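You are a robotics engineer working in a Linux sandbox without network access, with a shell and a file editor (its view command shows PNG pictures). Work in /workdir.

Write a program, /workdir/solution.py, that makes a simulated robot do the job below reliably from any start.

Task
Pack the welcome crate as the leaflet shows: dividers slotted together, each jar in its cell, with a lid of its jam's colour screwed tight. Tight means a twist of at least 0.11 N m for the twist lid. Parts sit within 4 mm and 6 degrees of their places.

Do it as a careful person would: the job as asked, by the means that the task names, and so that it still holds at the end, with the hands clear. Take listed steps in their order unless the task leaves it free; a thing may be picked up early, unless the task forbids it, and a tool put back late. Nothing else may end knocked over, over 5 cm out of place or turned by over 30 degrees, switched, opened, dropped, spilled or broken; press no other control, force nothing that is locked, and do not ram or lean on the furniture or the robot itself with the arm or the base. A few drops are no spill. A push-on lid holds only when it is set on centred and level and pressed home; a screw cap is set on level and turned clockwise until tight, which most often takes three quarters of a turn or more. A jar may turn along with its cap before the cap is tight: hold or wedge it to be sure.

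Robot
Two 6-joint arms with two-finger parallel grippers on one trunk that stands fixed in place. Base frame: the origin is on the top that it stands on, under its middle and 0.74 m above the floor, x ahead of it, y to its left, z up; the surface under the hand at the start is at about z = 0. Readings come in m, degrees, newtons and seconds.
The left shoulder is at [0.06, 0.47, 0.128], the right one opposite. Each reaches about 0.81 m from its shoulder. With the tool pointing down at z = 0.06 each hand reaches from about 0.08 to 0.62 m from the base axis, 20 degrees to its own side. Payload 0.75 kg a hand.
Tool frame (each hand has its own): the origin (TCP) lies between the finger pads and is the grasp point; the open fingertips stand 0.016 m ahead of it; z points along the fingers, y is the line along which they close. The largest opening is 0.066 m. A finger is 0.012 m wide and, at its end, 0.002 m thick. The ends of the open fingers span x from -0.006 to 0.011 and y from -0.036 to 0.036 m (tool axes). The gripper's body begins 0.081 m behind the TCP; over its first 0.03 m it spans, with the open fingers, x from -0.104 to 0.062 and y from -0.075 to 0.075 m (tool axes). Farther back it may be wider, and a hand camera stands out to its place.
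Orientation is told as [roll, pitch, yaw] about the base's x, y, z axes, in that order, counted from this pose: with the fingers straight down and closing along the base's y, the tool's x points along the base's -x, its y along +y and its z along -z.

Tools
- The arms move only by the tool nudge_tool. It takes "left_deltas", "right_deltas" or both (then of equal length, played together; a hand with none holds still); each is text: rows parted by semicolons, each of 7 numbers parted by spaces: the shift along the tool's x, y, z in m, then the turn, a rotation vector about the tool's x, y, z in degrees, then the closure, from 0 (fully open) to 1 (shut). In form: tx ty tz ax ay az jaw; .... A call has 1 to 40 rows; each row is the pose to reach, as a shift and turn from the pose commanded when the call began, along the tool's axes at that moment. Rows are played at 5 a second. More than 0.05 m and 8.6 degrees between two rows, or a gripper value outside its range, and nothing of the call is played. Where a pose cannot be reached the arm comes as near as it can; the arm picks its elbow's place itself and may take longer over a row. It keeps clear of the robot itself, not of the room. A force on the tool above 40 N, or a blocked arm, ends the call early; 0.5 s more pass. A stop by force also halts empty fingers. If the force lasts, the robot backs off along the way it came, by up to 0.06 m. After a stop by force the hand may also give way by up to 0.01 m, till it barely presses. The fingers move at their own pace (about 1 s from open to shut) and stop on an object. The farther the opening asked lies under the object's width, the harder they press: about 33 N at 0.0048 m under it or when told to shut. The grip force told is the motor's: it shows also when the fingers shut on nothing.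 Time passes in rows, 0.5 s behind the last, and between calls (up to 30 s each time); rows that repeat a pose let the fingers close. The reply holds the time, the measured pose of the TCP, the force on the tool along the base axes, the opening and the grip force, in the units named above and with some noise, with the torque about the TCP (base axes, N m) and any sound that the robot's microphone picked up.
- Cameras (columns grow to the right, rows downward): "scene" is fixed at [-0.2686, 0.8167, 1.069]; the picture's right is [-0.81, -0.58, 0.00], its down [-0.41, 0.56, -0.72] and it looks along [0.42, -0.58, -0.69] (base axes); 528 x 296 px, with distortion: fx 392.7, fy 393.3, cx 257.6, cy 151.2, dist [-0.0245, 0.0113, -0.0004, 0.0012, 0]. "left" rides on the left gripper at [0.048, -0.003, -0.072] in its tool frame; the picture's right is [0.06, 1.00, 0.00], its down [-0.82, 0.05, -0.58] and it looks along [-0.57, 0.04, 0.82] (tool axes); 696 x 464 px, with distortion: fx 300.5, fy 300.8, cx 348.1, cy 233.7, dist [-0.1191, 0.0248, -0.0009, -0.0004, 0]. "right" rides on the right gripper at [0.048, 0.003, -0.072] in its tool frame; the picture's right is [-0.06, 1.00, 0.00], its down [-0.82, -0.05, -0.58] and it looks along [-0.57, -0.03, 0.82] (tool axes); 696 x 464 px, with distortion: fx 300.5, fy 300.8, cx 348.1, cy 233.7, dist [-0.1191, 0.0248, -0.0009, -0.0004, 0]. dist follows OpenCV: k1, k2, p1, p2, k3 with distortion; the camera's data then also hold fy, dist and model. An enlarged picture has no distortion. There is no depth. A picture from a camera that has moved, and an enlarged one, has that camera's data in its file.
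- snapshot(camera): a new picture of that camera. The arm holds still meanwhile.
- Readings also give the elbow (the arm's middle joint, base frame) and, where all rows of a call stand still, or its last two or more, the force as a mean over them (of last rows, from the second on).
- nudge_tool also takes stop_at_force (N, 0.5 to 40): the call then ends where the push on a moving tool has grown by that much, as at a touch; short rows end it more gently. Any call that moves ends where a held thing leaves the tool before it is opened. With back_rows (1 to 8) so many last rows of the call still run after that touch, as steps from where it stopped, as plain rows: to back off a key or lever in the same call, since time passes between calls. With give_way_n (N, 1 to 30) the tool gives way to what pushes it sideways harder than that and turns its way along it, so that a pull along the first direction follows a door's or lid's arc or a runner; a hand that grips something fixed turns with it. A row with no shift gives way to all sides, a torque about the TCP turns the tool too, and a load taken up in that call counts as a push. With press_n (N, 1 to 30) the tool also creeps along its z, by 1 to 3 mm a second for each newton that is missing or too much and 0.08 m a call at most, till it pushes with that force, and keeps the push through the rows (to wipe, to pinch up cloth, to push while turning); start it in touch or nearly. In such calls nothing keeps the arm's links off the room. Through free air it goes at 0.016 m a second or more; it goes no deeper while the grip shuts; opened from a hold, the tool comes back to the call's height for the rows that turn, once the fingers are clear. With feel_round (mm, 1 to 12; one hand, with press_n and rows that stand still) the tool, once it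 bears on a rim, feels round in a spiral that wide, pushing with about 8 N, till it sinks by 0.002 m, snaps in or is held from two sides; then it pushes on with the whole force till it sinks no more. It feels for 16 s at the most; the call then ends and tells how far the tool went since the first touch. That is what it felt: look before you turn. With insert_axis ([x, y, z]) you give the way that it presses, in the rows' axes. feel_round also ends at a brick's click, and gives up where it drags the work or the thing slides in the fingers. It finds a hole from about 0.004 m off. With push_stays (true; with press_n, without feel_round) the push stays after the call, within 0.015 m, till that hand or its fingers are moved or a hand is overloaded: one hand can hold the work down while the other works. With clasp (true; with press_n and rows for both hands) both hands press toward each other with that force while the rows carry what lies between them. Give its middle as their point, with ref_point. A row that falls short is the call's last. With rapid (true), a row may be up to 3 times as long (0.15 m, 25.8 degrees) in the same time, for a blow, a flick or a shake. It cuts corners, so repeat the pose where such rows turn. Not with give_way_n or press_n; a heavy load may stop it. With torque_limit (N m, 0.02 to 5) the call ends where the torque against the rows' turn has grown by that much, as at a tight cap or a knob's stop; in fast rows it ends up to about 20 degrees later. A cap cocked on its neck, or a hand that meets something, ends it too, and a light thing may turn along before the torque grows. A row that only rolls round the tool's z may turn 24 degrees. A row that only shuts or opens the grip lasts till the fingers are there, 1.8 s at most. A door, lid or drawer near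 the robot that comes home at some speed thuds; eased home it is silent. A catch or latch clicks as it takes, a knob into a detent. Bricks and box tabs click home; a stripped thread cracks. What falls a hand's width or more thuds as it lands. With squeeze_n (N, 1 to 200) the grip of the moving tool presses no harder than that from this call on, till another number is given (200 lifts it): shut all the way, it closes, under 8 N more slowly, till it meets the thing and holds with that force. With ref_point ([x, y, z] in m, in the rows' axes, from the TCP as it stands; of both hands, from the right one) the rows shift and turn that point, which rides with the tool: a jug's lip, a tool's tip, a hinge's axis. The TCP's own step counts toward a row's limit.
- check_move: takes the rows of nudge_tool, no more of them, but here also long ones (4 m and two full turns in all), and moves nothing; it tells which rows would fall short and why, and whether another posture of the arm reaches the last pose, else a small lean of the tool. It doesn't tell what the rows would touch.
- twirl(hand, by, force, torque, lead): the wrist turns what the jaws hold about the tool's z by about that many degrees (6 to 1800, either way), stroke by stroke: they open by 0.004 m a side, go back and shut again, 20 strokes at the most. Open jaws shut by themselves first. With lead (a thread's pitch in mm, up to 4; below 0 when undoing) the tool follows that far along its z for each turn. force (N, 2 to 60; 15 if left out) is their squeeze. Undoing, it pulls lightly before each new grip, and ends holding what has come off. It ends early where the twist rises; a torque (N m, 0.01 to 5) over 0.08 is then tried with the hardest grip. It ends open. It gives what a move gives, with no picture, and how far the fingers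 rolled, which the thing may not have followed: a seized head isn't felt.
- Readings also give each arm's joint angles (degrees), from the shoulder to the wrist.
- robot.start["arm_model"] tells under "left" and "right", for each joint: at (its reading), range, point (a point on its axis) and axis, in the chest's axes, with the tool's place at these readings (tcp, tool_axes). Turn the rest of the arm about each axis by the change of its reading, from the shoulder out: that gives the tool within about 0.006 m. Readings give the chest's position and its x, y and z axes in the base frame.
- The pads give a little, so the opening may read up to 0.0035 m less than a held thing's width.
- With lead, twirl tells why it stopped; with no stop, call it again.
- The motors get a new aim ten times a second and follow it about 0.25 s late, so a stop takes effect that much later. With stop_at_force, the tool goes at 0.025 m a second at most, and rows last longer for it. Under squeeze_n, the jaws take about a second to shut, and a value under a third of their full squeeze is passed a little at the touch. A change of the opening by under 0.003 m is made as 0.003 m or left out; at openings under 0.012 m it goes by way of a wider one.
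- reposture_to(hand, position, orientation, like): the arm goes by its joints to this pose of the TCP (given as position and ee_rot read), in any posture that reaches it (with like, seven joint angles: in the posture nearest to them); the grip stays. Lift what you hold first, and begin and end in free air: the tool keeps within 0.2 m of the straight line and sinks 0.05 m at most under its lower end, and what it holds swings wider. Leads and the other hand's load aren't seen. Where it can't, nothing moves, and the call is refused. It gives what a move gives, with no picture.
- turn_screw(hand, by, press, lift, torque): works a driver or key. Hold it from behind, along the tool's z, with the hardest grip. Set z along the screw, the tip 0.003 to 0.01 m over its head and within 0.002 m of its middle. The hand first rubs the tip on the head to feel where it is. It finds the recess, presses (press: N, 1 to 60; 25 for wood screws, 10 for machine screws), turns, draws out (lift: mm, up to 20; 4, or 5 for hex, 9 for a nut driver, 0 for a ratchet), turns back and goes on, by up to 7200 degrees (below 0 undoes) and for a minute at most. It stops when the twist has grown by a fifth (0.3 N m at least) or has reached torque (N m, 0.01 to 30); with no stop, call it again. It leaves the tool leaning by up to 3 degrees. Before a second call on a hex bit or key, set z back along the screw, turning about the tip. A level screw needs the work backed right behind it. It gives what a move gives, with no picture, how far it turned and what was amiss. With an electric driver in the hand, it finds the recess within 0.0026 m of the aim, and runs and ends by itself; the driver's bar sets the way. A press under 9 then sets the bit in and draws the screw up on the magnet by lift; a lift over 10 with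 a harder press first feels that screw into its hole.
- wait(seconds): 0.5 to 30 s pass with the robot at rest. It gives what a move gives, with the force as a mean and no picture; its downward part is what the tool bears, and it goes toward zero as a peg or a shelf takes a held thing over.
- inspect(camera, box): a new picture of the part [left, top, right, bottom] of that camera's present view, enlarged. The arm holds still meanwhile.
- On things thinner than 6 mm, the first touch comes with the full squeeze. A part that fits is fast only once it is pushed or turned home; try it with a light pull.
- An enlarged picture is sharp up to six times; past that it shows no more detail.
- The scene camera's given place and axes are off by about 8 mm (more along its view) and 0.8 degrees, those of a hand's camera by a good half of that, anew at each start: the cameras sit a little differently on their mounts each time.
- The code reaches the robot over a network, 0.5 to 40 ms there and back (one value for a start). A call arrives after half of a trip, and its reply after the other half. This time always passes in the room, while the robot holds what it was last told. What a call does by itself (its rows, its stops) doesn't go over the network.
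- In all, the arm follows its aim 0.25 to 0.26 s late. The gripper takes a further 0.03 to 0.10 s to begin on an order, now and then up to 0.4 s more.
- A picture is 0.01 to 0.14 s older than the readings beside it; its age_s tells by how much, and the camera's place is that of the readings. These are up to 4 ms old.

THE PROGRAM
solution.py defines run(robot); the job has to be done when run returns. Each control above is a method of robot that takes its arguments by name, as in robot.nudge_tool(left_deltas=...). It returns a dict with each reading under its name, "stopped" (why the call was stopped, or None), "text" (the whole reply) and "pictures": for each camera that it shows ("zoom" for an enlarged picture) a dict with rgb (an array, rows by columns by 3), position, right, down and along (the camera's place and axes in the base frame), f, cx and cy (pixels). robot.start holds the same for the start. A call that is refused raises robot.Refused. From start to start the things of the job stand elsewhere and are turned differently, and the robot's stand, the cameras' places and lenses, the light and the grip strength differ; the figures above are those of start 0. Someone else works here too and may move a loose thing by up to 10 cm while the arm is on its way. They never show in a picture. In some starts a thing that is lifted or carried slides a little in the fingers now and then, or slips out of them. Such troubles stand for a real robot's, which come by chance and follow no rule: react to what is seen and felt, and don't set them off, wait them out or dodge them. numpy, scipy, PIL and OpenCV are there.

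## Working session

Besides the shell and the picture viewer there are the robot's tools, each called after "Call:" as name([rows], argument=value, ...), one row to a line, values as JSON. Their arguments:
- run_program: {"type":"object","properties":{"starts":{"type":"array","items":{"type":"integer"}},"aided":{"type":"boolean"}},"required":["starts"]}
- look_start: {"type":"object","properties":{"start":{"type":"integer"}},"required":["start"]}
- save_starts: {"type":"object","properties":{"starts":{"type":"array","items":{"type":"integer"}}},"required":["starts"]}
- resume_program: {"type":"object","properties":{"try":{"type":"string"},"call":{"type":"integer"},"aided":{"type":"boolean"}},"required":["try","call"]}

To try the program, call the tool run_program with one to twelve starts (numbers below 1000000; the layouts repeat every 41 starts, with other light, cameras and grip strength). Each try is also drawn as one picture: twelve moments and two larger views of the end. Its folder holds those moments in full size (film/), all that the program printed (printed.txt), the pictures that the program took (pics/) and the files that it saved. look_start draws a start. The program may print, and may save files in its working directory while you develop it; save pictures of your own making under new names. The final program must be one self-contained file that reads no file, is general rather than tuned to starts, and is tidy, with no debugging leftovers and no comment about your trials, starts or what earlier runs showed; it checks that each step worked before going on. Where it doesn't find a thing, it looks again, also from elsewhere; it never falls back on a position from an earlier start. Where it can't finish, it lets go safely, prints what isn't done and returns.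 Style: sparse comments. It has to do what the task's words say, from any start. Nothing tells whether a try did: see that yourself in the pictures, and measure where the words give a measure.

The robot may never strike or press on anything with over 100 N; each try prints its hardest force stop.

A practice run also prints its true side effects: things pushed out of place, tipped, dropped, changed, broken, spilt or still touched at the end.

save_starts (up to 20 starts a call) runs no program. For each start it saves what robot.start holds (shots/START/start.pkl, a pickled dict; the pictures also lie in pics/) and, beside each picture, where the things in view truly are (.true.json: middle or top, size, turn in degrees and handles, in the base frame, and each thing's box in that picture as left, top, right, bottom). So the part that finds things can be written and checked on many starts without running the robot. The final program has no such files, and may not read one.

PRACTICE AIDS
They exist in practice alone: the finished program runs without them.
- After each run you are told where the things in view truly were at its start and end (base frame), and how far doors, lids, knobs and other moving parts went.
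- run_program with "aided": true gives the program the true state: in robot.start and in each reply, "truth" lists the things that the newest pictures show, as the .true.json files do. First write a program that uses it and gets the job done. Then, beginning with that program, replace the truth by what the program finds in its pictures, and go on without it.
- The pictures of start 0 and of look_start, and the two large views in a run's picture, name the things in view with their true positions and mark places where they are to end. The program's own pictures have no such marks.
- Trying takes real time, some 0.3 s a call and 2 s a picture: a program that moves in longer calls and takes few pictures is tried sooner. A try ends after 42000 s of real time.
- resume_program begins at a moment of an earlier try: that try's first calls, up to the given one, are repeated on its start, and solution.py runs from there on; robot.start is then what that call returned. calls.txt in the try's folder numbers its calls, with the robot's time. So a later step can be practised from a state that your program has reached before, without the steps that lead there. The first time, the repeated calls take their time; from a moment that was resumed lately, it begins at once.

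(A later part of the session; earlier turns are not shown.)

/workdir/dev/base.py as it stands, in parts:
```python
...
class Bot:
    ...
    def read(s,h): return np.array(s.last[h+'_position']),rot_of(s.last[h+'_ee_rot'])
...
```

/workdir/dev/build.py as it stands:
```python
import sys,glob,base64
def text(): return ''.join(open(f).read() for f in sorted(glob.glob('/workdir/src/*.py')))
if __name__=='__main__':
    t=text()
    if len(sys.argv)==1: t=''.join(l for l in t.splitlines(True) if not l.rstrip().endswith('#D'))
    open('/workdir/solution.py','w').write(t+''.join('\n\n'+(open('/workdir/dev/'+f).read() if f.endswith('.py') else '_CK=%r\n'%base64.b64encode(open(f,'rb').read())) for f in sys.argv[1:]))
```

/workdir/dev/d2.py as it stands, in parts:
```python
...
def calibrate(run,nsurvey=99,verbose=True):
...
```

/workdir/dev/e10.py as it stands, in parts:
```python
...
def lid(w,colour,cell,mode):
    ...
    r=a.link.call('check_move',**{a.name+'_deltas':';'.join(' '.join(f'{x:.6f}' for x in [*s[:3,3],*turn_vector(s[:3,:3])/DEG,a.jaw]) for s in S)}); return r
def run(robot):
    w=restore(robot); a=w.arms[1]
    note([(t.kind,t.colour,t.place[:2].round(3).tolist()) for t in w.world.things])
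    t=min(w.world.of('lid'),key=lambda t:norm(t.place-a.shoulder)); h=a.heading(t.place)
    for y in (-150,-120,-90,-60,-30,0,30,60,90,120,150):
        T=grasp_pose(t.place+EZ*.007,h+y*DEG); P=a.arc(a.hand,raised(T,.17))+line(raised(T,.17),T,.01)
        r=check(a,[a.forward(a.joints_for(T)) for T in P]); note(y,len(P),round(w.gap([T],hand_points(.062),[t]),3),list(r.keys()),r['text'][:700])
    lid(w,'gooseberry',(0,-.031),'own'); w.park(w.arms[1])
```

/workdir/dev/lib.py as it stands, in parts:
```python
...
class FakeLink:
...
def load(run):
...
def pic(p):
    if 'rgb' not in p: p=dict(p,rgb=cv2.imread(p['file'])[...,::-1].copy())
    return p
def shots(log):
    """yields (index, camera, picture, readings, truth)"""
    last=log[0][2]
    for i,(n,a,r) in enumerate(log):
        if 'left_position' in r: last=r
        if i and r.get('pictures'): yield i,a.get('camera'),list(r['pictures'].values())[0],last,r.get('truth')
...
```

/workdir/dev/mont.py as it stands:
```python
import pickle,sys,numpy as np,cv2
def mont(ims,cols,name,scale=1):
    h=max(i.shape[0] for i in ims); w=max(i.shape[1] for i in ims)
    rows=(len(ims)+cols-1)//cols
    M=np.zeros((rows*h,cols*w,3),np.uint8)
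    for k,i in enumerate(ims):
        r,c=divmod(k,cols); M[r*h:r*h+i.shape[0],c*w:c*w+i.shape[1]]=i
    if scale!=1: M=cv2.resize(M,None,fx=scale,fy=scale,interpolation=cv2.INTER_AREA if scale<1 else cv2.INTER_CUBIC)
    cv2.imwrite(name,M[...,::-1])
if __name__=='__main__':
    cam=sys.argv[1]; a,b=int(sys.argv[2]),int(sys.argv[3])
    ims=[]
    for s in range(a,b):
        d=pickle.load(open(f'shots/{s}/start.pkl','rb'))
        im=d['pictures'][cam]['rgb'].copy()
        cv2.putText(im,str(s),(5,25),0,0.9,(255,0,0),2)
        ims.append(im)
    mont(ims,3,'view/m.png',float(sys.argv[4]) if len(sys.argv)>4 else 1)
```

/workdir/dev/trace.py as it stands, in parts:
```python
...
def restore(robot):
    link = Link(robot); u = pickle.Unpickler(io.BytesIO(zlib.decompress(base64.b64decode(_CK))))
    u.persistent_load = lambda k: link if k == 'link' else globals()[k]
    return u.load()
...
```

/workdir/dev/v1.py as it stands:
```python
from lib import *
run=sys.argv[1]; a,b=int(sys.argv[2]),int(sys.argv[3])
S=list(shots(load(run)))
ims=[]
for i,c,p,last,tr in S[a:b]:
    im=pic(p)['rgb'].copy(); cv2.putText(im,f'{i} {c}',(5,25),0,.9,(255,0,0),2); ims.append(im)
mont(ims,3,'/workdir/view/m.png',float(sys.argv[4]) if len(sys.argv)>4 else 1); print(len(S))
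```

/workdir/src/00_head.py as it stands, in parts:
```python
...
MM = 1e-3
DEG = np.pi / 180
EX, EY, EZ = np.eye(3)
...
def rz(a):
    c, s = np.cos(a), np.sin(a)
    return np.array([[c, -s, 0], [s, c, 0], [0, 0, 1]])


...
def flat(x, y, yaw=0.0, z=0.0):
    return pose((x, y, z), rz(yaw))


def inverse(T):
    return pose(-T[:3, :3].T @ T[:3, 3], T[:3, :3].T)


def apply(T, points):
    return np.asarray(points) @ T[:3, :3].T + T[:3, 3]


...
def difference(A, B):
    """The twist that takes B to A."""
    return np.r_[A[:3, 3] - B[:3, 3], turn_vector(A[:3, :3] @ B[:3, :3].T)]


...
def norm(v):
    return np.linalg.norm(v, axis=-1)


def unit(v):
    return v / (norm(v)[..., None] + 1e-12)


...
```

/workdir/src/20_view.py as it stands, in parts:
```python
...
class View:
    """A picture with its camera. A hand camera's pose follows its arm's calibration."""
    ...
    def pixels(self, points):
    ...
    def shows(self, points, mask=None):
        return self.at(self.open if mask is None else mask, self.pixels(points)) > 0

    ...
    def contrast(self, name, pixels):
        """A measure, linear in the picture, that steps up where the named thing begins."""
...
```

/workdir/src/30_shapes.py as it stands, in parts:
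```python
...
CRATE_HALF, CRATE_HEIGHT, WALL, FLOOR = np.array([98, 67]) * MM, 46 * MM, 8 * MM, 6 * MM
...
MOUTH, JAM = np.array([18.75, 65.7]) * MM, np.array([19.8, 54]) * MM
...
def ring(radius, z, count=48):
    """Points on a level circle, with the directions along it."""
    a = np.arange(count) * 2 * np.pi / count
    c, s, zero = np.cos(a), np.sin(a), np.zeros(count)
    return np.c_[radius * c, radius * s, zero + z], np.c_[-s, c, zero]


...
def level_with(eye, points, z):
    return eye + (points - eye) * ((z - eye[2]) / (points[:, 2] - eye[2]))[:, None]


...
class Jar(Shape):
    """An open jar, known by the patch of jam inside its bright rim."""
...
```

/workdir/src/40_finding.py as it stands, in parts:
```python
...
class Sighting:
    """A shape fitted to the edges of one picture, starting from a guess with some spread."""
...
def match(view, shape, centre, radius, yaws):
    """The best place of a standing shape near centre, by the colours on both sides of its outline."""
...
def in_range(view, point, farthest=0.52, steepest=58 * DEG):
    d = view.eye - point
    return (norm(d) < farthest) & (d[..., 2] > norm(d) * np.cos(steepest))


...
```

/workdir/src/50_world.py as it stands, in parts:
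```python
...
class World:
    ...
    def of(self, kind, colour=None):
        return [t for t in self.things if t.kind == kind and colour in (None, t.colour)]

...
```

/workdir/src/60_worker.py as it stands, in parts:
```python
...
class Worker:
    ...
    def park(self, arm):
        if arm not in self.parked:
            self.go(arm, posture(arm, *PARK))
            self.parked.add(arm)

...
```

```bash
cd /workdir; cat runs/015_start17/notes.txt | cut -c1-1100 | head -40
```

```text
[0] [('crate', 'wood', [0.275, -0.007]), ('jar', 'damson', [0.115, -0.034]), ('jar', 'damson', [0.126, 0.048]), ('jar', 'marmalade', [0.313, 0.323]), ('lid', 'gooseberry', [0.358, -0.511]), ('lid', 'gooseberry', [0.122, -0.345]), ('lid', 'damson', [0.328, -0.256]), ('lid', 'marmalade', [0.421, -0.212]), ('lid', 'marmalade', [0.41, -0.14])]
[1] -150 34 -0.043 ['stopped', 'text', 'right hand would fall short', 'truth', 'pictures'] right hand would fall short: row 33, 34 (row 33: the arm would meet the robot's body; short by 0.011 m and 0.0 degrees; no clear posture reaches the last pose from here; it does with the tool turned by [-15.0, -1.0, 0.0] degrees about the base axes)
[2] -120 31 -0.024 ['stopped', 'text', 'right hand would fall short', 'truth', 'pictures'] right hand would fall short: row 27, 28, 29, 30, 31 (row 27: the arm would meet the robot's body; short by 0.006 m and 0.0 degrees; no clear posture reaches the last pose from here; it does with the tool turned by [-17.0, 25.0, 0.0] degrees about the base axes)
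[3] -90 30 -0.019 ['stopped', 'text', 'right hand would fall short', 'truth', 'pictures'] right hand would fall short: row 27, 28, 29, 30 (row 27: the arm would meet the robot's body; short by 0.012 m and 0.0 degrees; no clear posture reaches the last pose from here; it does with the tool turned by [-14.0, 6.0, 0.0] degrees about the base axes)
[4] -60 30 -0.022 ['stopped', 'text', 'right hand would fall short', 'truth', 'pictures'] right hand would fall short: row 26, 27, 28, 29, 30 (row 26: the arm would meet the robot's body; short by 0.004 m and 0.0 degrees; no clear posture reaches the last pose from here; it does with the tool turned by [-15.0, -1.0, 0.0] degrees about the base axes)
[5] -30 30 -0.014 ['stopped', 'text', 'right hand would fall short', 'truth', 'pictures'] right hand would fall short: row 27, 28, 29, 30 (row 27: the arm would meet the robot's body; short by 0.006 m and 0.0 degrees; no clear posture reaches the last pose from here; it does with the tool turned by [-15.0, 3.0, 0.0] degrees about the base axes)
[6] 0 30 -0.012 ['stopped', 'text', 'every row is in reach', 'truth', 'pictures'] every row is in reach
[7] 30 32 -0.014 ['stopped', 'text', 'every row is in reach', 'truth', 'pictures'] every row is in reach
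[8] 60 36 -0.022 ['stopped', 'text', 'right hand would fall short', 'truth', 'pictures'] right hand would fall short: row 33, 34, 35, 36 (row 33: the arm would meet the robot's body; short by 0.013 m and 0.0 degrees; no clear posture reaches the last pose from here; it does with the tool turned by [-15.0, 3.0, 0.0] degrees about the base axes)
[9] 90 40 -0.019 ['stopped', 'text', 'right hand would fall short', 'truth', 'pictures'] right hand would fall short: row 37, 38, 39, 40 (row 37: the arm would meet the robot's body; short by 0.013 m and 0.0 degrees; no clear posture reaches the last pose from here; it does with the tool turned by [-14.0, -5.0, 0.0] degrees about the base axes)
[10] Traceback (most recent call last):
  File "solution.py", line 1269, in run
    try: _inner(_T)
         ~~~~~~^^^^
  File "solution.py", line 1228, in run
    r=check(a,[a.forward(a.joints_for(T)) for T in P]); note(y,len(P),round(w.gap([T],hand_points(.062),[t]),3),list(r.keys()),r['text'][:700])
  File "solution.py", line 1221, in check
    r=a.link.call('check_move',**{a.name+'_deltas':';'.join(' '.join(f'{x:.6f}' for x in [*s[:3,3],*turn_vector(s[:3,:3])/DEG,a.jaw]) for s in S)}); return r
  File "solution.py", line 346, in call
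    raise Trouble(f"{name} was refused: {refusal}") from None
<run_path>.Trouble: check_move was refused: the rows must be a list of 1 to 40 entries
```

```bash
cd /workdir; python - <<'E'
s=open('dev/e10.py').read()
s=s[:s.index('def run(robot)')]+'''def run(robot):
    w=restore(robot); lid(w,'gooseberry',(0,-.031),'own'); w.park(w.arms[1])
'''
open('dev/e10.py','w').write(s)
E
python dev/build.py x0.py x1.py e10.py trace.py runs/013_start17/ck254.ck
```

```text
(no output)
```

Call:
resume_program(try="013_start17", call=254, aided=true)

```text
start 17: the program ran to its end; ended at 479 s after 58 calls; force stops 0; side effects: none; picture: runs/016_start17/film.png
truly, at the start (base frame, m): welcome crate middle [0.274, -0.009, 0.023], turned 84.0 degrees; long divider middle [0.467, -0.348, 0.027], turned -51.0 degrees; short divider middle [0.436, -0.373, 0.027], turned -51.0 degrees; short divider middle [0.405, -0.398, 0.027], turned -51.0 degrees; small damson jam jar middle [0.115, -0.035, 0.033], turned 171.0 degrees; small damson jam jar middle [0.127, 0.047, 0.033], turned 165.0 degrees; small gooseberry jam jar middle [0.45, 0.195, 0.033], turned 19.0 degrees; small gooseberry jam jar middle [0.429, 0.316, 0.033], turned -154.0 degrees; small marmalade jar middle [0.313, 0.321, 0.033], turned -87.0 degrees; small marmalade jar middle [0.174, 0.305, 0.033], turned -174.0 degrees; twist lid middle [0.329, -0.255, 0.006], turned -160.0 degrees; twist lid middle [0.686, -0.328, 0.006], turned 63.0 degrees; twist lid middle [0.124, -0.346, 0.006], turned -5.0 degrees; twist lid middle [0.361, -0.509, 0.006], turned 61.0 degrees; twist lid middle [0.411, -0.139, 0.006], turned 76.0 degrees; twist lid middle [0.422, -0.21, 0.006], turned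 -84.0 degrees
truly, at the end (base frame, m): welcome crate middle [0.274, -0.007, 0.023], turned 84.0 degrees; long divider middle [0.274, -0.007, 0.025], turned 84.0 degrees; short divider middle [0.278, 0.024, 0.025], turned -2.0 degrees; short divider middle [0.27, -0.039, 0.025], turned -7.0 degrees; small damson jam jar middle [0.115, -0.035, 0.033], turned 171.0 degrees; small damson jam jar middle [0.127, 0.047, 0.033], turned 165.0 degrees; small gooseberry jam jar middle [0.304, -0.009, 0.039], turned -38.0 degrees; small gooseberry jam jar middle [0.244, -0.005, 0.039], turned 151.0 degrees; small marmalade jar middle [0.313, 0.321, 0.033], turned -87.0 degrees; small marmalade jar middle [0.25, 0.058, 0.039], turned 180.0 degrees; twist lid middle [0.329, -0.255, 0.006], turned -160.0 degrees; twist lid middle [0.686, -0.328, 0.006], turned 63.0 degrees; twist lid middle [0.124, -0.346, 0.006], turned -5.0 degrees; twist lid middle [0.304, -0.009, 0.071], turned -34.0 degrees; twist lid middle [0.411, -0.139, 0.006], turned 76.0 degrees; twist lid middle [0.422, -0.21, 0.006], turned -84.0 degrees
```

```bash
cd /workdir; grep -v '^left_\|^chest\|^right_\|^clock' runs/016_start17/notes.txt | cut -c1-520
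```

```text
[0] choose right 14.87168478210387 0.12990818069875026
[4] locate lid 0.00 1.00 1.00 [-0.53 -0.18 -1.75] [-0. -0. -0.] doubt [0.11 0.08 3.98]
[14] down True [-0.01 -0.44 -0.81] hand [ 359.99 -510.11   19.81] w 62.0 gf 0.0 F [-9.8  1.2  2.5] T [ 0.11  0.17 -0.07] None None
[18] gripped hand [ 360.19 -510.11   19.81] w 47.2 gf 32.4 F [ 5.  -2.   0.8] T [ 0.17  0.05 -0.03] None None
[22] lifted hand [ 359.76 -510.     81.09] w 47.2 gf 33.7 F [ 1.7 -0.4 -9.2] T [-0.07 -0.35 -0.02] None None
[22] in hand 0.972972972972973 0.7551020408163265 [-0.72  0.4   1.62] [ 0.2   0.03 -0.01] [0.15 0.07 0.3  0.87 0.99 4.97]
[22] roll -139.6880035186805
[27] jar 0.15517241379310345 1.0 [-1.89  0.8   0.09]
[27] in hand 0.8918918918918919 0.7551020408163265 [0.61 0.02 1.24] [ 0.03  1.26 -0.01]
[29] z 0.014 [-0.41  0.38 13.17] [('goo', 0.306, -0.011, 0.039, -17.0, 0, {}), ('lid', 0.304, -0.008, 0.082, -98.0, 0, {})] hand [301.76 -10.55  94.97] w 47.2 gf 32.7 F [10.  19.9  1.2] T [-0.27  0.21  0.07] None None
[30] z 0.009 [ 0.4  -0.1   9.75] [('goo', 0.306, -0.011, 0.039, -17.0, 0, {}), ('lid', 0.305, -0.009, 0.079, -98.0, 0, {})] hand [302.57 -11.03  91.56] w 47.2 gf 32.8 F [ 9.  19.5  0.8] T [-0.34  0.18 -0.03] None None
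[31] z 0.005 [0.72 0.2  9.32] [('goo', 0.306, -0.011, 0.039, -17.0, 0, {}), ('lid', 0.305, -0.008, 0.078, -98.0, 0, {})] hand [302.88 -10.72  91.13] w 47.2 gf 33.0 F [ 7.5 14.7 10.3] T [-0.57  0.24 -0.02] None None
[32] z 0.002 [1.03 0.8  8.79] [('goo', 0.306, -0.011, 0.039, -17.0, 0, {}), ('lid', 0.306, -0.008, 0.078, -98.0, 1, {})] hand [303.2  -10.13  90.6 ] w 47.2 gf 33.4 F [ 6.4  9.8 16.7] T [-0.62  0.21 -0.04] None None
[36] press [('goo', 0.306, -0.011, 0.039, -17.0, 0, {}), ('lid', 0.306, -0.007, 0.078, -98.0, 1, {})] hand [303.4   -9.73  90.49] w 46.8 gf 32.4 F [ 3.6  5.3 15.6] T [-0.57  0.03 -0.02] None None
[36] clock: 376.7
[37] turn 0 roll -98 [('goo', 0.306, -0.011, 0.039, -17.0, 0, {}), ('lid', 0.309, -0.009, 0.078, -139.0, 0, {})] hand [306.1   -9.74  90.36] w 47.2 gf 33.0 F [ 7.8 11.  16.4] T [-0.51  0.21  0.11] None None
[38] turn 1 roll -56 [('goo', 0.306, -0.011, 0.039, -18.0, 0, {}), ('lid', 0.309, -0.011, 0.078, 179.0, 1, {})] hand [307.69 -10.55  90.15] w 47.2 gf 32.4 F [ 6.8  8.8 18. ] T [-0.54  0.3   0.13] None None
[39] turn 2 roll -14 [('goo', 0.303, -0.01, 0.039, -28.0, 0, {}), ('lid', 0.304, -0.011, 0.076, 137.0, 3, {})] hand [303.8  -10.01  88.  ] w 47.2 gf 33.3 F [1.9 2.3 8.9] T [0.   0.03 0.03] None None
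[40] turn 3 roll 28 [('goo', 0.303, -0.01, 0.039, -29.0, 0, {}), ('lid', 0.303, -0.01, 0.072, 94.0, 0, {})] hand [304.42 -10.59  82.98] w 46.8 gf 32.7 F [ 6.1 11.  19.2] T [-0.61  0.15  0.04] None None
[41] turn 4 roll 70 [('goo', 0.303, -0.009, 0.039, -31.0, 0, {}), ('lid', 0.303, -0.009, 0.071, 52.0, 0, {})] hand [304.82 -11.19  82.37] w 46.8 gf 32.9 F [ 4.2  6.8 15.8] T [-0.54  0.15  0.03] None None
[42] turn 5 roll 112 [('goo', 0.303, -0.008, 0.039, -32.0, 0, {}), ('lid', 0.303, -0.008, 0.071, 10.0, 0, {})] hand [304.31 -11.48  81.88] w 46.8 gf 32.8 F [ 1.1 -0.1 14. ] T [-0.25 -0.02  0.08] None None
[43] turn 6 roll 154 [('goo', 0.303, -0.006, 0.039, -36.0, 0, {}), ('lid', 0.304, -0.006, 0.071, -32.0, 1, {})] hand [303.43 -10.17  81.58] w 46.8 gf 32.4 F [ 0.5  0.  13.1] T [-0.5  -0.04  0.08] None None
[47] twirl roll 172 [('goo', 0.305, -0.009, 0.039, -38.0, 0, {}), ('lid', 0.305, -0.009, 0.071, -34.0, 0, {})] hand [305.65  -8.4   86.26] w 48.0 gf 32.6 F [-4.7 -7.9  1.2] T [ 0.03 -0.15  0.1 ] the arm has no room for the strokes None
[47] clock: 441.0
fingers rolled: 3.0
strokes: 3
stopped: the arm has no room for the strokes
[50] twirl roll 142 [('goo', 0.304, -0.009, 0.039, -38.0, 0, {}), ('lid', 0.304, -0.009, 0.071, -34.0, 0, {})] hand [305.58  -8.57 123.5 ] w 65.9 gf 0.0 F [ 5.7 10.6  4. ] T [-0.37  0.1   0.06] the force on the tool changed by as much as was asked; the commanded pose is now the measured one None
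[50] clock: 466.8
stopped: the force on the tool changed by as much as was asked; the commanded pose is now the measured one
fingers rolled: 0.0
strokes: 0
[57] locate crate 0.00 0.95 0.87 [1.52 1.76 0.51] [0.02 0.04 0.22] doubt [0.06 0.08 0.04]
```

```bash
cd /workdir; python dev/v1.py 016_start17 0 9 0.75; python - <<'E'
import pickle,re
L=pickle.load(open('runs/016_start17/log.pkl','rb'))
for i in (36,37,43,47,50):
    n,a,r=L[i]
    print(i,n,[l for l in r['text'].split('\n') if not re.match(r'(left_|right_(pos|ee|for|ft|grip|elb|mean)|chest|clock)',l)])
print([t for t in L[-2][2]['truth'] if 'lid' in t['name'] or 'goose' in t['name']][:3])
E
ls runs/016_start17; cat runs/016_start17/printed.txt | head
```

```text
9
36 nudge_tool ['right_joint angles: [62.7, 35.5, 0.0, 64.0, -0.9, 78.7, -139.5]', "right joints allow a turn about the tool's z of: [310.0, -30.0]"]
37 nudge_tool ['right_joint angles: [62.5, 35.5, 0.0, 64.1, -1.1, 78.3, -98.2]', "right joints allow a turn about the tool's z of: [270.0, -70.0]"]
43 nudge_tool ['right_joint angles: [62.6, 35.8, 0.0, 65.2, -0.6, 77.3, 154.0]', "right joints allow a turn about the tool's z of: [20.0, -330.0]"]
47 twirl ['right_joint angles: [62.0, 37.5, 0.0, 61.4, 0.8, 81.0, 172.0]', 'fingers rolled: 3.0', 'strokes: 3', 'stopped: the arm has no room for the strokes']
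50 twirl ['right_joint angles: [61.9, 37.5, 0.0, 54.3, 1.0, 89.1, 141.9]', 'stopped: the force on the tool changed by as much as was asked; the commanded pose is now the measured one', 'fingers rolled: 0.0', 'strokes: 0']
[{'name': 'small gooseberry jam jar', 'centre': [0.304, -0.009, 0.039], 'size': [0.052, 0.052, 0.066], 'yaw': -38.0, 'tilt': 0, 'foot_top_z': [0.006, 0.072]}, {'name': 'small gooseberry jam jar', 'centre': [0.244, -0.005, 0.039], 'size': [0.052, 0.052, 0.066], 'yaw': 151.0, 'tilt': 0, 'foot_top_z': [0.006, 0.072]}, {'name': 'twist lid', 'centre': [0.329, -0.255, 0.006], 'size': [0.049, 0.049, 0.012], 'yaw': -160.0, 'tilt': 0, 'foot_top_z': [0.0, 0.012]}]
calls.txt
film
film.png
log.pkl
notes.txt
pics
printed.txt
solution.py
```

View /workdir/view/m.png

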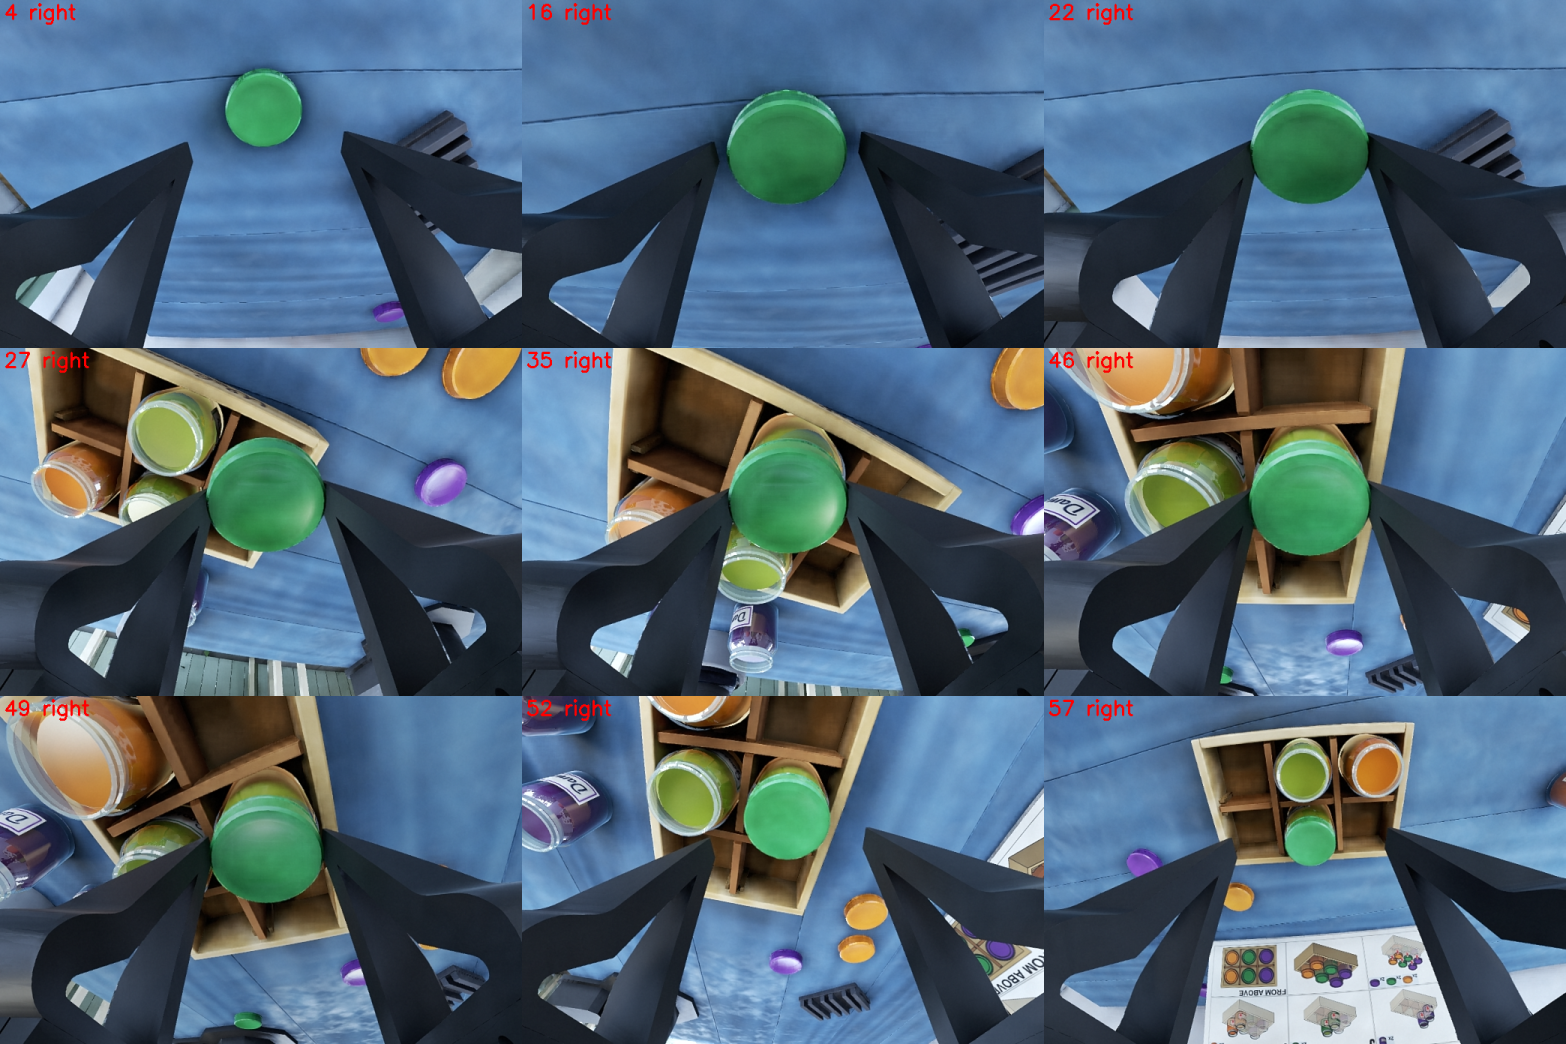

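```bash
cd /workdir; cat >> dev/lib.py <<'E'
import zlib,io
def restore(ck,link):
    u=pickle.Unpickler(io.BytesIO(zlib.decompress(open(ck,'rb').read()))); u.persistent_load=lambda k: link if k=='link' else globals()[k]
    return u.load()
def crop(im,c,r,k):
    c=np.round(c).astype(int); p=cv2.copyMakeBorder(im,r,r,r,r,0)[max(c[1],0):c[1]+2*r,max(c[0],0):c[0]+2*r]
    return cv2.resize(p,None,fx=k,fy=k,interpolation=cv2.INTER_CUBIC)
def zoomed(v,centre,r,k,sets):
    c=np.round(v.pixels(centre)).astype(int); im=crop(v.rgb,c,r,k)
    for P,col in sets:
        if P.shape[1]==3: P=v.pixels(P)
        for q in (P-c+r+.5)*k-.5: cv2.circle(im,tuple(np.round(q).astype(int)),1,col,-1)
    return im
E
cat > dev/d8.py <<'E'
from lib import *
log=load('016_start17'); link=FakeLink(log[0][2]); w=restore('/workdir/runs/013_start17/ck254.ck',link); a=w.arms[1]
ims=[]
for i,c,p,last,tr in shots(log):
    if i not in(27,35,52,57): continue
    link.last=last; v=View(pic(p),a)
    for t in tr:
        if 'jar' in t['name'] and t['centre'][2]>.036:
            J=flat(*t['centre'][:2],0,FLOOR); sh=Jar('gooseberry' if 'goose' in t['name'] else 'marmalade')
            s=Sighting(v,sh,J,np.array([3*MM,3*MM,1*MM,.3*DEG,.3*DEG,1]),4*MM)
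            print(i,t['name'],s.agrees,s.seen,difference(s.pose,J)[:3]*1e3)
            if s.agrees>0 and s.seen>.6: ims.append(zoomed(v,apply(J,[0,0,.06]),75,3,[(apply(s.pose,ring(*MOUTH)[0]),(255,0,0)),(apply(s.pose,ring(*JAM)[0]),(0,0,255)),(s.edges,(255,0,255))]))
mont(ims[:8],4,'/workdir/view/m.png',1)
E
cd dev && python d8.py
```

```text
27 small gooseberry jam jar 0.034482758620689655 1.0 [-1.29 -0.01  0.06]
27 small gooseberry jam jar 0.10526315789473684 0.36538461538461536 [-0.74  0.81  0.11]
27 small marmalade jar 0.9387755102040817 1.0 [-0.09 -0.64 -0.18]
35 small gooseberry jam jar 0.1724137931034483 1.0 [ 0.22  1.55 -0.  ]
35 small gooseberry jam jar 0.8333333333333334 0.84 [-0.85 -0.59 -0.02]
35 small marmalade jar 0.0 0.2 [-0.58 -0.69  0.06]
52 small gooseberry jam jar 0.0 1.0 [-0.27 -1.53  0.16]
52 small gooseberry jam jar 0.8596491228070176 1.0 [-0.95 -0.58  0.06]
52 small marmalade jar 0.8333333333333334 0.3103448275862069 [ 0.16 -1.5  -0.01]
57 small gooseberry jam jar 0.05172413793103448 1.0 [0.61 1.41 0.04]
57 small gooseberry jam jar 0.22950819672131148 1.0 [-0.05 -1.3  -0.01]
57 small marmalade jar 0.9333333333333333 1.0 [-0.44 -1.66 -0.09]
```

View /workdir/view/m.png

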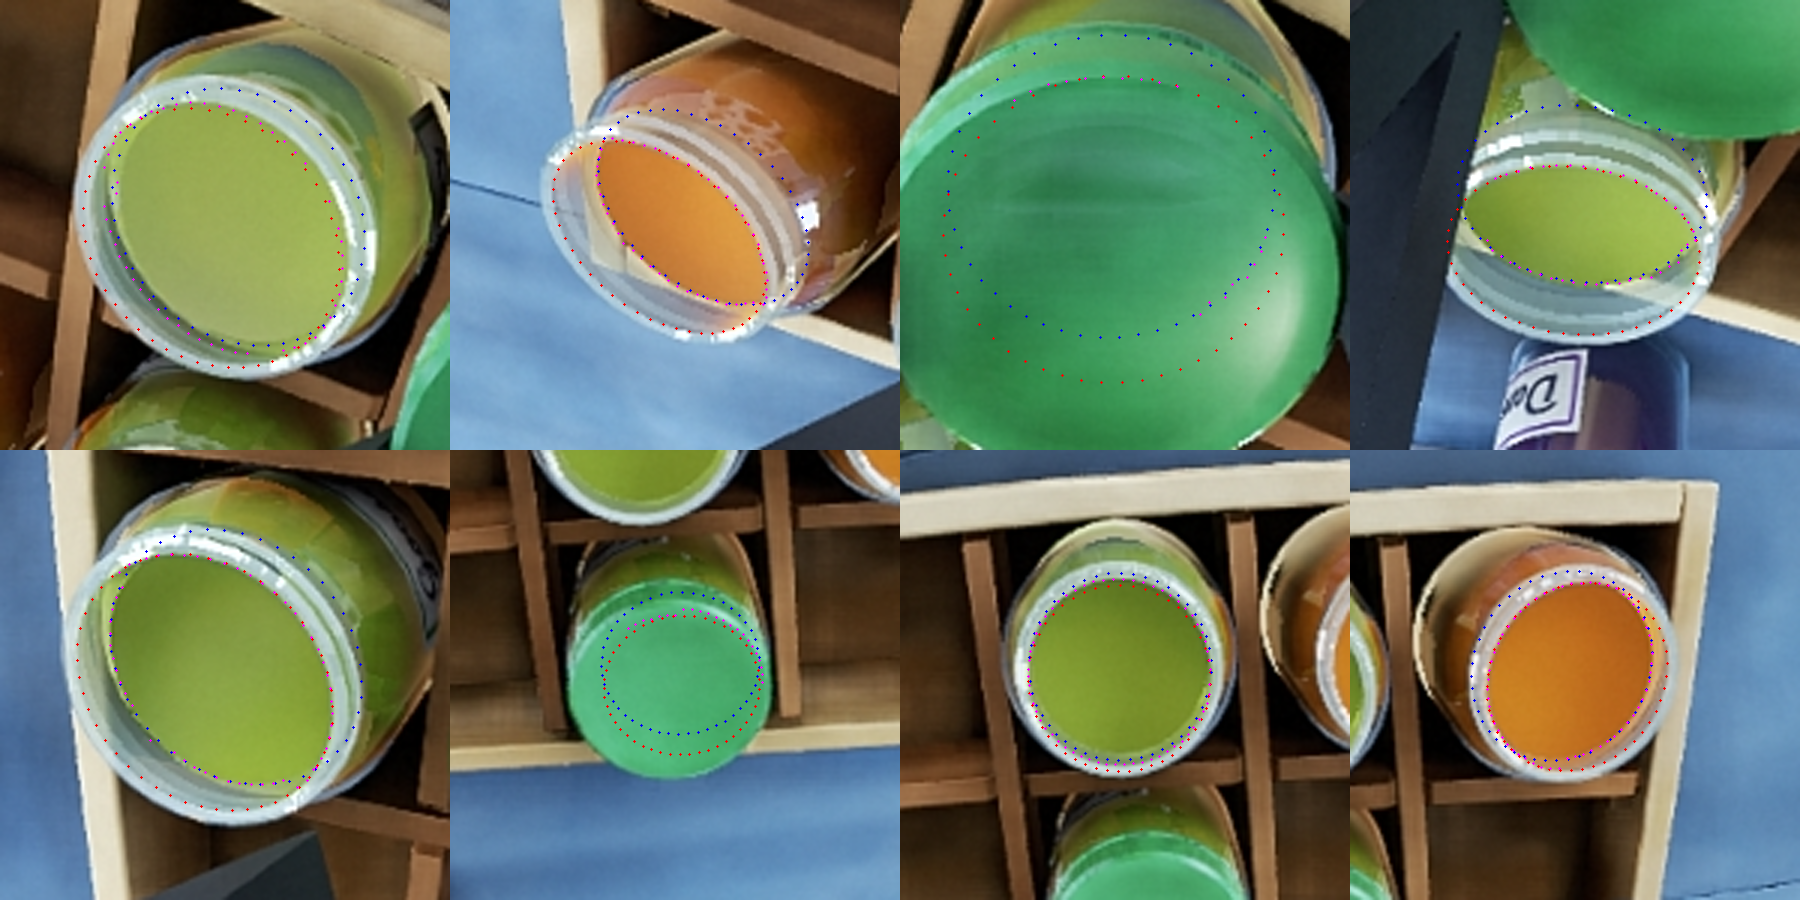

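```bash
cd /workdir; cat > dev/d9.py <<'E'
from lib import *
import lib
log=load('016_start17'); link=FakeLink(log[0][2]); w=restore('/workdir/runs/013_start17/ck254.ck',link); a=w.arms[1]
for i,c,p,last,tr in shots(log):
    if i not in(27,35,52,57): continue
    link.last=last; v=View(pic(p),a)
    for t in tr:
        if 'jar' in t['name'] and t['centre'][2]>.036:
            J=flat(*t['centre'][:2],0,FLOOR); sh=Jar('gooseberry' if 'goose' in t['name'] else 'marmalade'); o=[]
            for z in (50,52,54,56,58,60):
                JAM[1]=z*MM
                s=Sighting(v,sh,J,np.array([3*MM,3*MM,3*MM,.3*DEG,.3*DEG,1]),4*MM); o.append('%d: %.2f %s'%(z,s.agrees,np.round(difference(s.pose,J)[:3]*1e3,1)))
            if s.seen>.6: print(i,t['centre'][:2],' '.join(o))
E
cd dev && python d9.py
```

```text
27 [0.306, -0.011] 50: 0.00 [-1.2 -0.5  0.2] 52: 0.16 [-0.8 -0.7  0. ] 54: 0.59 [-0.4 -1.2  0.1] 56: 0.54 [-0.4 -1.8  0. ] 58: 0.78 [-0.4 -1.1  0. ] 60: 0.80 [ 0.4 -1.7  0.6]
27 [0.25, 0.058] 50: 0.00 [-0.5 -0.3  0.2] 52: 0.02 [-0.4 -0.2  0.1] 54: 0.82 [-0.6 -0.2 -0.8] 56: 0.89 [ 0.2 -0.9 -0.9] 58: 0.81 [ 1.2 -1.8 -0.9] 60: 0.58 [ 0.3 -2.  -0.4]
35 [0.306, -0.011] 50: 0.16 [-0.1  2.4  0. ] 52: 0.02 [-0.3  1.8  0.1] 54: 0.15 [ 0.1  1.4 -0.1] 56: 0.16 [-0.2  2.2 -0.3] 58: 0.25 [-0.1  2.4  0.1] 60: 0.16 [-0.4  2.7 -0.2]
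35 [0.244, -0.005] 50: 0.00 [-1.  -0.3  1.3] 52: 0.03 [-0.8 -0.3  0.9] 54: 0.00 [-0.5 -0.7  0.4] 56: 0.91 [ 0.7 -0.9  0.2] 58: 0.70 [ 2.2 -0.7 -1.6] 60: 0.28 [ 1.2  1.4 -1.4]
52 [0.304, -0.009] 50: 0.00 [-0.3 -0.9  1.5] 52: 0.00 [-0.3 -0.9  1.5] 54: 0.00 [-0.3 -0.9  1.5] 56: 0.00 [-0.3 -0.9  1.5] 58: 0.00 [-0.   0.3 -0.1] 60: 0.00 [-0.1 -0.2  0. ]
52 [0.244, -0.005] 50: 0.04 [-1.5 -1.   1. ] 52: 0.38 [-1.2 -0.8  0.7] 54: 0.84 [-0.8 -0.5  0.4] 56: 0.79 [-0.   0.2  0.8] 58: 0.49 [-0.2  0.9  1. ] 60: 0.62 [-1.2 -0.6  0.3]
57 [0.304, -0.009] 50: 0.05 [0.5 1.4 0.3] 52: 0.04 [0.5 1.4 0.3] 54: 0.03 [0.5 1.4 0.3] 56: 0.05 [0.5 1.4 0.3] 58: 0.10 [0.3 1.5 0.2] 60: 0.08 [0.4 1.3 0.2]
57 [0.244, -0.005] 50: 0.13 [ 0.4 -1.5  0.2] 52: 0.18 [ 0.2 -1.4  0.1] 54: 0.25 [-0.1 -1.4 -0.1] 56: 0.42 [-0.4 -1.3 -0.2] 58: 0.89 [-0.6 -1.2 -0.4] 60: 1.00 [-1.  -1.1 -0.3]
57 [0.25, 0.058] 50: 0.40 [ 0.3 -0.8 -0.6] 52: 0.86 [ 0.1 -1.1 -0.8] 54: 0.92 [-0.3 -1.5 -0.7] 56: 0.89 [-0.7 -1.9 -0.6] 58: 0.29 [ 0.5 -0.6 -0.7] 60: 0.54 [ 0.1 -0.9 -0.7]
```

```bash
cd /workdir; cat dev/d2.py | head -40; cat dev/truth.py
```

```text
from lib import *
import time,collections
def alltruth(log):
    T=[]
    for n,a,r in log:
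        for t in r.get('truth') or []:
            if not any(u['name']==t['name'] and norm(np.subtract(u['centre'],t['centre']))<.003 for u in T): T.append(t)
    return T
def calibrate(run,nsurvey=99,verbose=True):
    log=load(run); link=FakeLink(log[0][2]); arms={n:Arm(link,n) for n in('left','right')}; W=World(list(arms.values()))
    shapes=[Crate()]+[Jar(j) for j in JAMS]+[Lid(j) for j in JAMS]+[Rack()]
    V={n:[] for n in arms}
    for i,c,p,last,tr in list(shots(log))[1:]:
        if c in arms: link.last=last; v=View(pic(p),arms[c]); v.i=i; V[c].append(v)
    for n in arms: ok=W.see_fingers(arms[n],V[n][:6]); 
    W.adjust(2)
    for gate in(.06,.02):
        W.things=[]
        for n in arms:
            for v in V[n][:nsurvey]:
                v.refresh()
                for s in sight_all(v,shapes): s.i=v.i; W.add(s,gate)
        W.adjust(5)
    return log,arms,W,V
if __name__=='__main__':
  for run in sys.argv[2:]:
    t0=time.time(); log,arms,W,V=calibrate(run,int(sys.argv[1])); T=alltruth(log)
    print(run,'%.0fs'%(time.time()-t0),'fingers',[(round(s.agrees,2),round(s.error,1)) for s in W.fingers])
    for a in arms.values(): c=a.calibration; print('  ',a.name,c[OFFSET]/DEG,c[SAG]/DEG,c[BASE]*1e3,c[MOUNT][:3]*1e3,c[MOUNT][3:]/DEG)
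    o=[]
    for t in W.things:
        key={'rack':'short'}.get(t.kind,t.kind); u=min([u for u in T if key in u['name']],key=lambda u:norm(t.place[:2]-u['centre'][:2])); d=(t.place[:2]-u['centre'][:2])*1e3
        o.append(f"{t.kind[0]}{len(t.sightings)}({d[0]:.1f},{d[1]:.1f})e{np.median([s.error for s in t.sightings]):.1f}")
    print('  ',*o)
import json,pickle,numpy as np
def truth(s):
    T=[]
    for c in ['scene','left','right']:
        for t in json.load(open(f'shots/{s}/pics/000_{c}.true.json'))['things']:
            if not any(u['name']==t['name'] and np.allclose(u['centre'],t['centre']) for u in T): T.append(t)
    return T
if __name__=='__main__':
    for s in range(40):
        T=truth(s); d=pickle.load(open(f'shots/{s}/start.pkl','rb'))
        print(s,len(T),'L',d['left_position'],'R',d['right_position'],'sh',d['arm_model']['left']['point'][0],d['arm_model']['right']['point'][0],d['chest position'],np.round(d['pictures']['scene']['position'],2))
        for t in T:
            if 'crate' in t['name'] or 'long' in t['name']: print('    ',t['name'],t['centre'],t['size'],t['yaw'],end='')
        print()
        print('     jars',[(t['name'].split()[1][:3],*t['centre'][:2]) for t in T if 'jar' in t['name']])
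        print('     lids',[tuple(t['centre'][:2]) for t in T if 'lid' in t['name']])
        print('     other',set((t['name'],tuple(t['size'])) for t in T)-set((t['name'],tuple(t['size'])) for t in truth(0)))
```

```bash
cd /workdir; cat > dev/d10.py <<'E'
from d2 import *
for run in sys.argv[1:]:
    log,arms,W,V=calibrate(run,6)
    print(run)
    for t in W.of('jar'):
        o=[]
        for vs in V.values():
            for v in vs[:14]:
                if not in_range(v,t.place+EZ*.06,.36) : continue
                eye=apply(inverse(t.pose),v.eye); ang=np.arctan2(norm(eye[:2]),eye[2]-.06)/DEG
                if ang<20: continue
                s=Sighting(v,t.shape,t.pose,np.array([3*MM,3*MM,1*MM,.3*DEG,.3*DEG,1]),3*MM)
                if s.seen<.9 or s.agrees<.2: continue
                far=-unit(eye*[1,1,0]); P=np.array([rz(a)@far for a in np.arange(-30,31,5)*DEG])
                near=np.arange(-3,3,.1)*MM
                prof=np.array([v.contrast('rim',v.pixels(apply(s.pose,-P*(MOUTH[0]+d)+EZ*MOUTH[1]))).mean() for d in near]); dn=near[np.argmax(prof[:-4]-prof[4:])+2]
                zs=np.arange(46,65,.25)*MM
                prof=np.array([v.contrast('rim',v.pixels(apply(s.pose,P*JAM[0]+EZ*z+far*(-dn)))).mean() for z in zs]); o.append('%.0f°:%.1f'%(ang,zs[np.argmax(prof[:-4]-prof[4:])+2]*1e3))
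        print('  ',t.colour,*o)
E
cd dev && python d10.py 010_start17 010_start2 010_start8 013_start17
```

```text
010_start17
   marmalade 26°:56.0
   gooseberry 20°:58.5 29°:53.8 47°:55.5
   gooseberry 32°:54.0 32°:55.0 38°:53.8
   damson
   damson
   marmalade
010_start2
   marmalade 27°:53.5
   damson 36°:54.5 39°:54.5
   gooseberry
   marmalade 29°:54.2 23°:54.5 47°:54.8 31°:54.8
   damson
   gooseberry 29°:64.2
010_start8
   damson 27°:60.8
   gooseberry 20°:60.8
   gooseberry
   damson 25°:59.5 28°:61.8
   marmalade 20°:59.8
   marmalade 55°:64.2
013_start17
   gooseberry 20°:58.2 29°:53.5 29°:55.8
   gooseberry 32°:53.8 32°:55.0 38°:54.5 30°:55.5
   damson
   damson
   marmalade
```

```bash
cd /workdir; cat > dev/d10.py <<'E'
from d2 import *
class Near(Jar):
    def outline(self,eye):
        points,along=ring(*MOUTH,64); keep=norm(level_with(eye,points,JAM[1])[:,:2])<JAM[0]
        return points[keep],along[keep],np.cross(along,EZ)[keep]
D=[];ims=[]
for run in sys.argv[1:]:
    log,arms,W,V=calibrate(run,6)
    for t in W.of('jar'):
        for vs in V.values():
            for v in vs[:20]:
                if not in_range(v,t.place+EZ*.06,.38) : continue
                eye=apply(inverse(t.pose),v.eye); ang=np.arctan2(norm(eye[:2]),eye[2]-.06)/DEG
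                s=Sighting(v,Near(t.colour),t.pose,np.array([3*MM,3*MM,1*MM,.3*DEG,.3*DEG,1]),3*MM)
                if s.seen<.9 or s.agrees<.8 or not v.shows(apply(s.pose,ring(.024,.06)[0])).all(): continue
                far=-unit(eye*[1,1,0]); P=np.array([rz(a)@far for a in np.arange(-25,26,5)*DEG])
                ds=np.arange(-16,3,.2)*MM
                prof=np.array([v.contrast('rim',v.pixels(apply(s.pose,P*MOUTH[0]+far*d+EZ*MOUTH[1]))).mean() for d in ds]); d=ds[np.argmax(prof[:-6]-prof[6:])+3]
                e=apply(inverse(s.pose),v.eye); tn=(norm(e[:2])+MOUTH[0]+d)/(e[2]-MOUTH[1])
                D.append((np.arctan(tn)/DEG,d*1e3,(MOUTH[1]+d/tn)*1e3,t.colour[:3],run[-2:],norm(e)))
                ims.append((D[-1][0],zoomed(v,apply(s.pose,[0,0,.06]),int(.03*300/norm(e-EZ*.06)),6,[])))
D.sort()
print(' '.join('%.0f°:%.1f/%.0f%s'%(a,d,z,c[0]) for a,d,z,c,r,n in D))
ims.sort(key=lambda x:x[0]); sel=[ims[int(k)] for k in np.linspace(0,len(ims)-1,18)]
mont([cv2.putText(cv2.resize(im,(300,300)),'%.0f'%a,(5,25),0,.9,(255,0,0),2) for a,im in sel],6,'/workdir/view/m.png',1)
E
cd dev && python d10.py 010_start17 010_start2 010_start8 010_start10 010_start12 010_start24 010_start30 010_start36
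```

```text
9°:0.2/67g 11°:-0.4/64d 12°:-0.2/65g 12°:0.2/67g 13°:-0.0/66g 16°:-0.8/63m 16°:-0.0/66d 16°:-0.2/65g 18°:-1.0/63d 20°:-3.2/57m 20°:-4.4/54m 21°:-3.0/58g 21°:-0.4/65g 22°:0.4/67m 22°:-0.2/65d 22°:-0.0/66m 22°:-4.6/54g 22°:-0.4/65m 23°:-0.2/65m 23°:-1.2/63m 23°:0.2/66d 23°:-2.2/61g 24°:-0.6/64m 24°:0.4/67g 24°:-0.2/65g 24°:-3.2/58m 24°:-1.2/63m 24°:-0.2/65m 24°:0.2/66g 25°:-0.0/66m 25°:-0.4/65d 25°:0.8/67g 25°:-1.2/63m 26°:1.6/69g 26°:-1.8/62m 26°:-4.4/57m 26°:-0.6/64m 26°:-0.6/64m 26°:-0.8/64g 27°:-1.2/63m 27°:-0.8/64g 28°:1.2/68m 28°:-1.2/63d 28°:0.8/67m 28°:-0.6/65m 29°:-6.2/55d 29°:-5.6/56m 29°:-0.2/65g 30°:-1.2/64g 30°:-0.4/65d 31°:-0.4/65g 31°:-6.6/55d 31°:-6.6/55d 31°:-5.8/56m 32°:-6.4/55g 32°:-0.6/65g 32°:-7.0/54g 32°:-4.2/59m 33°:-0.4/65d 33°:-0.0/66g 34°:-6.4/56m 34°:-7.0/55m 34°:-6.2/56g 34°:-6.6/56d 34°:-7.0/55m 35°:-1.6/63d 35°:-7.2/55d 36°:-7.8/55m 36°:-6.6/57m 36°:-7.6/55m 36°:-1.2/64d 37°:-7.4/56d 38°:-7.6/56d 39°:-8.8/55g 39°:-7.4/56g 40°:-8.4/56d 40°:-9.0/55g 41°:-8.6/56d 42°:-8.0/57g 42°:-9.6/55d 44°:-10.0/55d 47°:-11.0/56d 50°:-11.0/57g 57°:-2.2/64d
```

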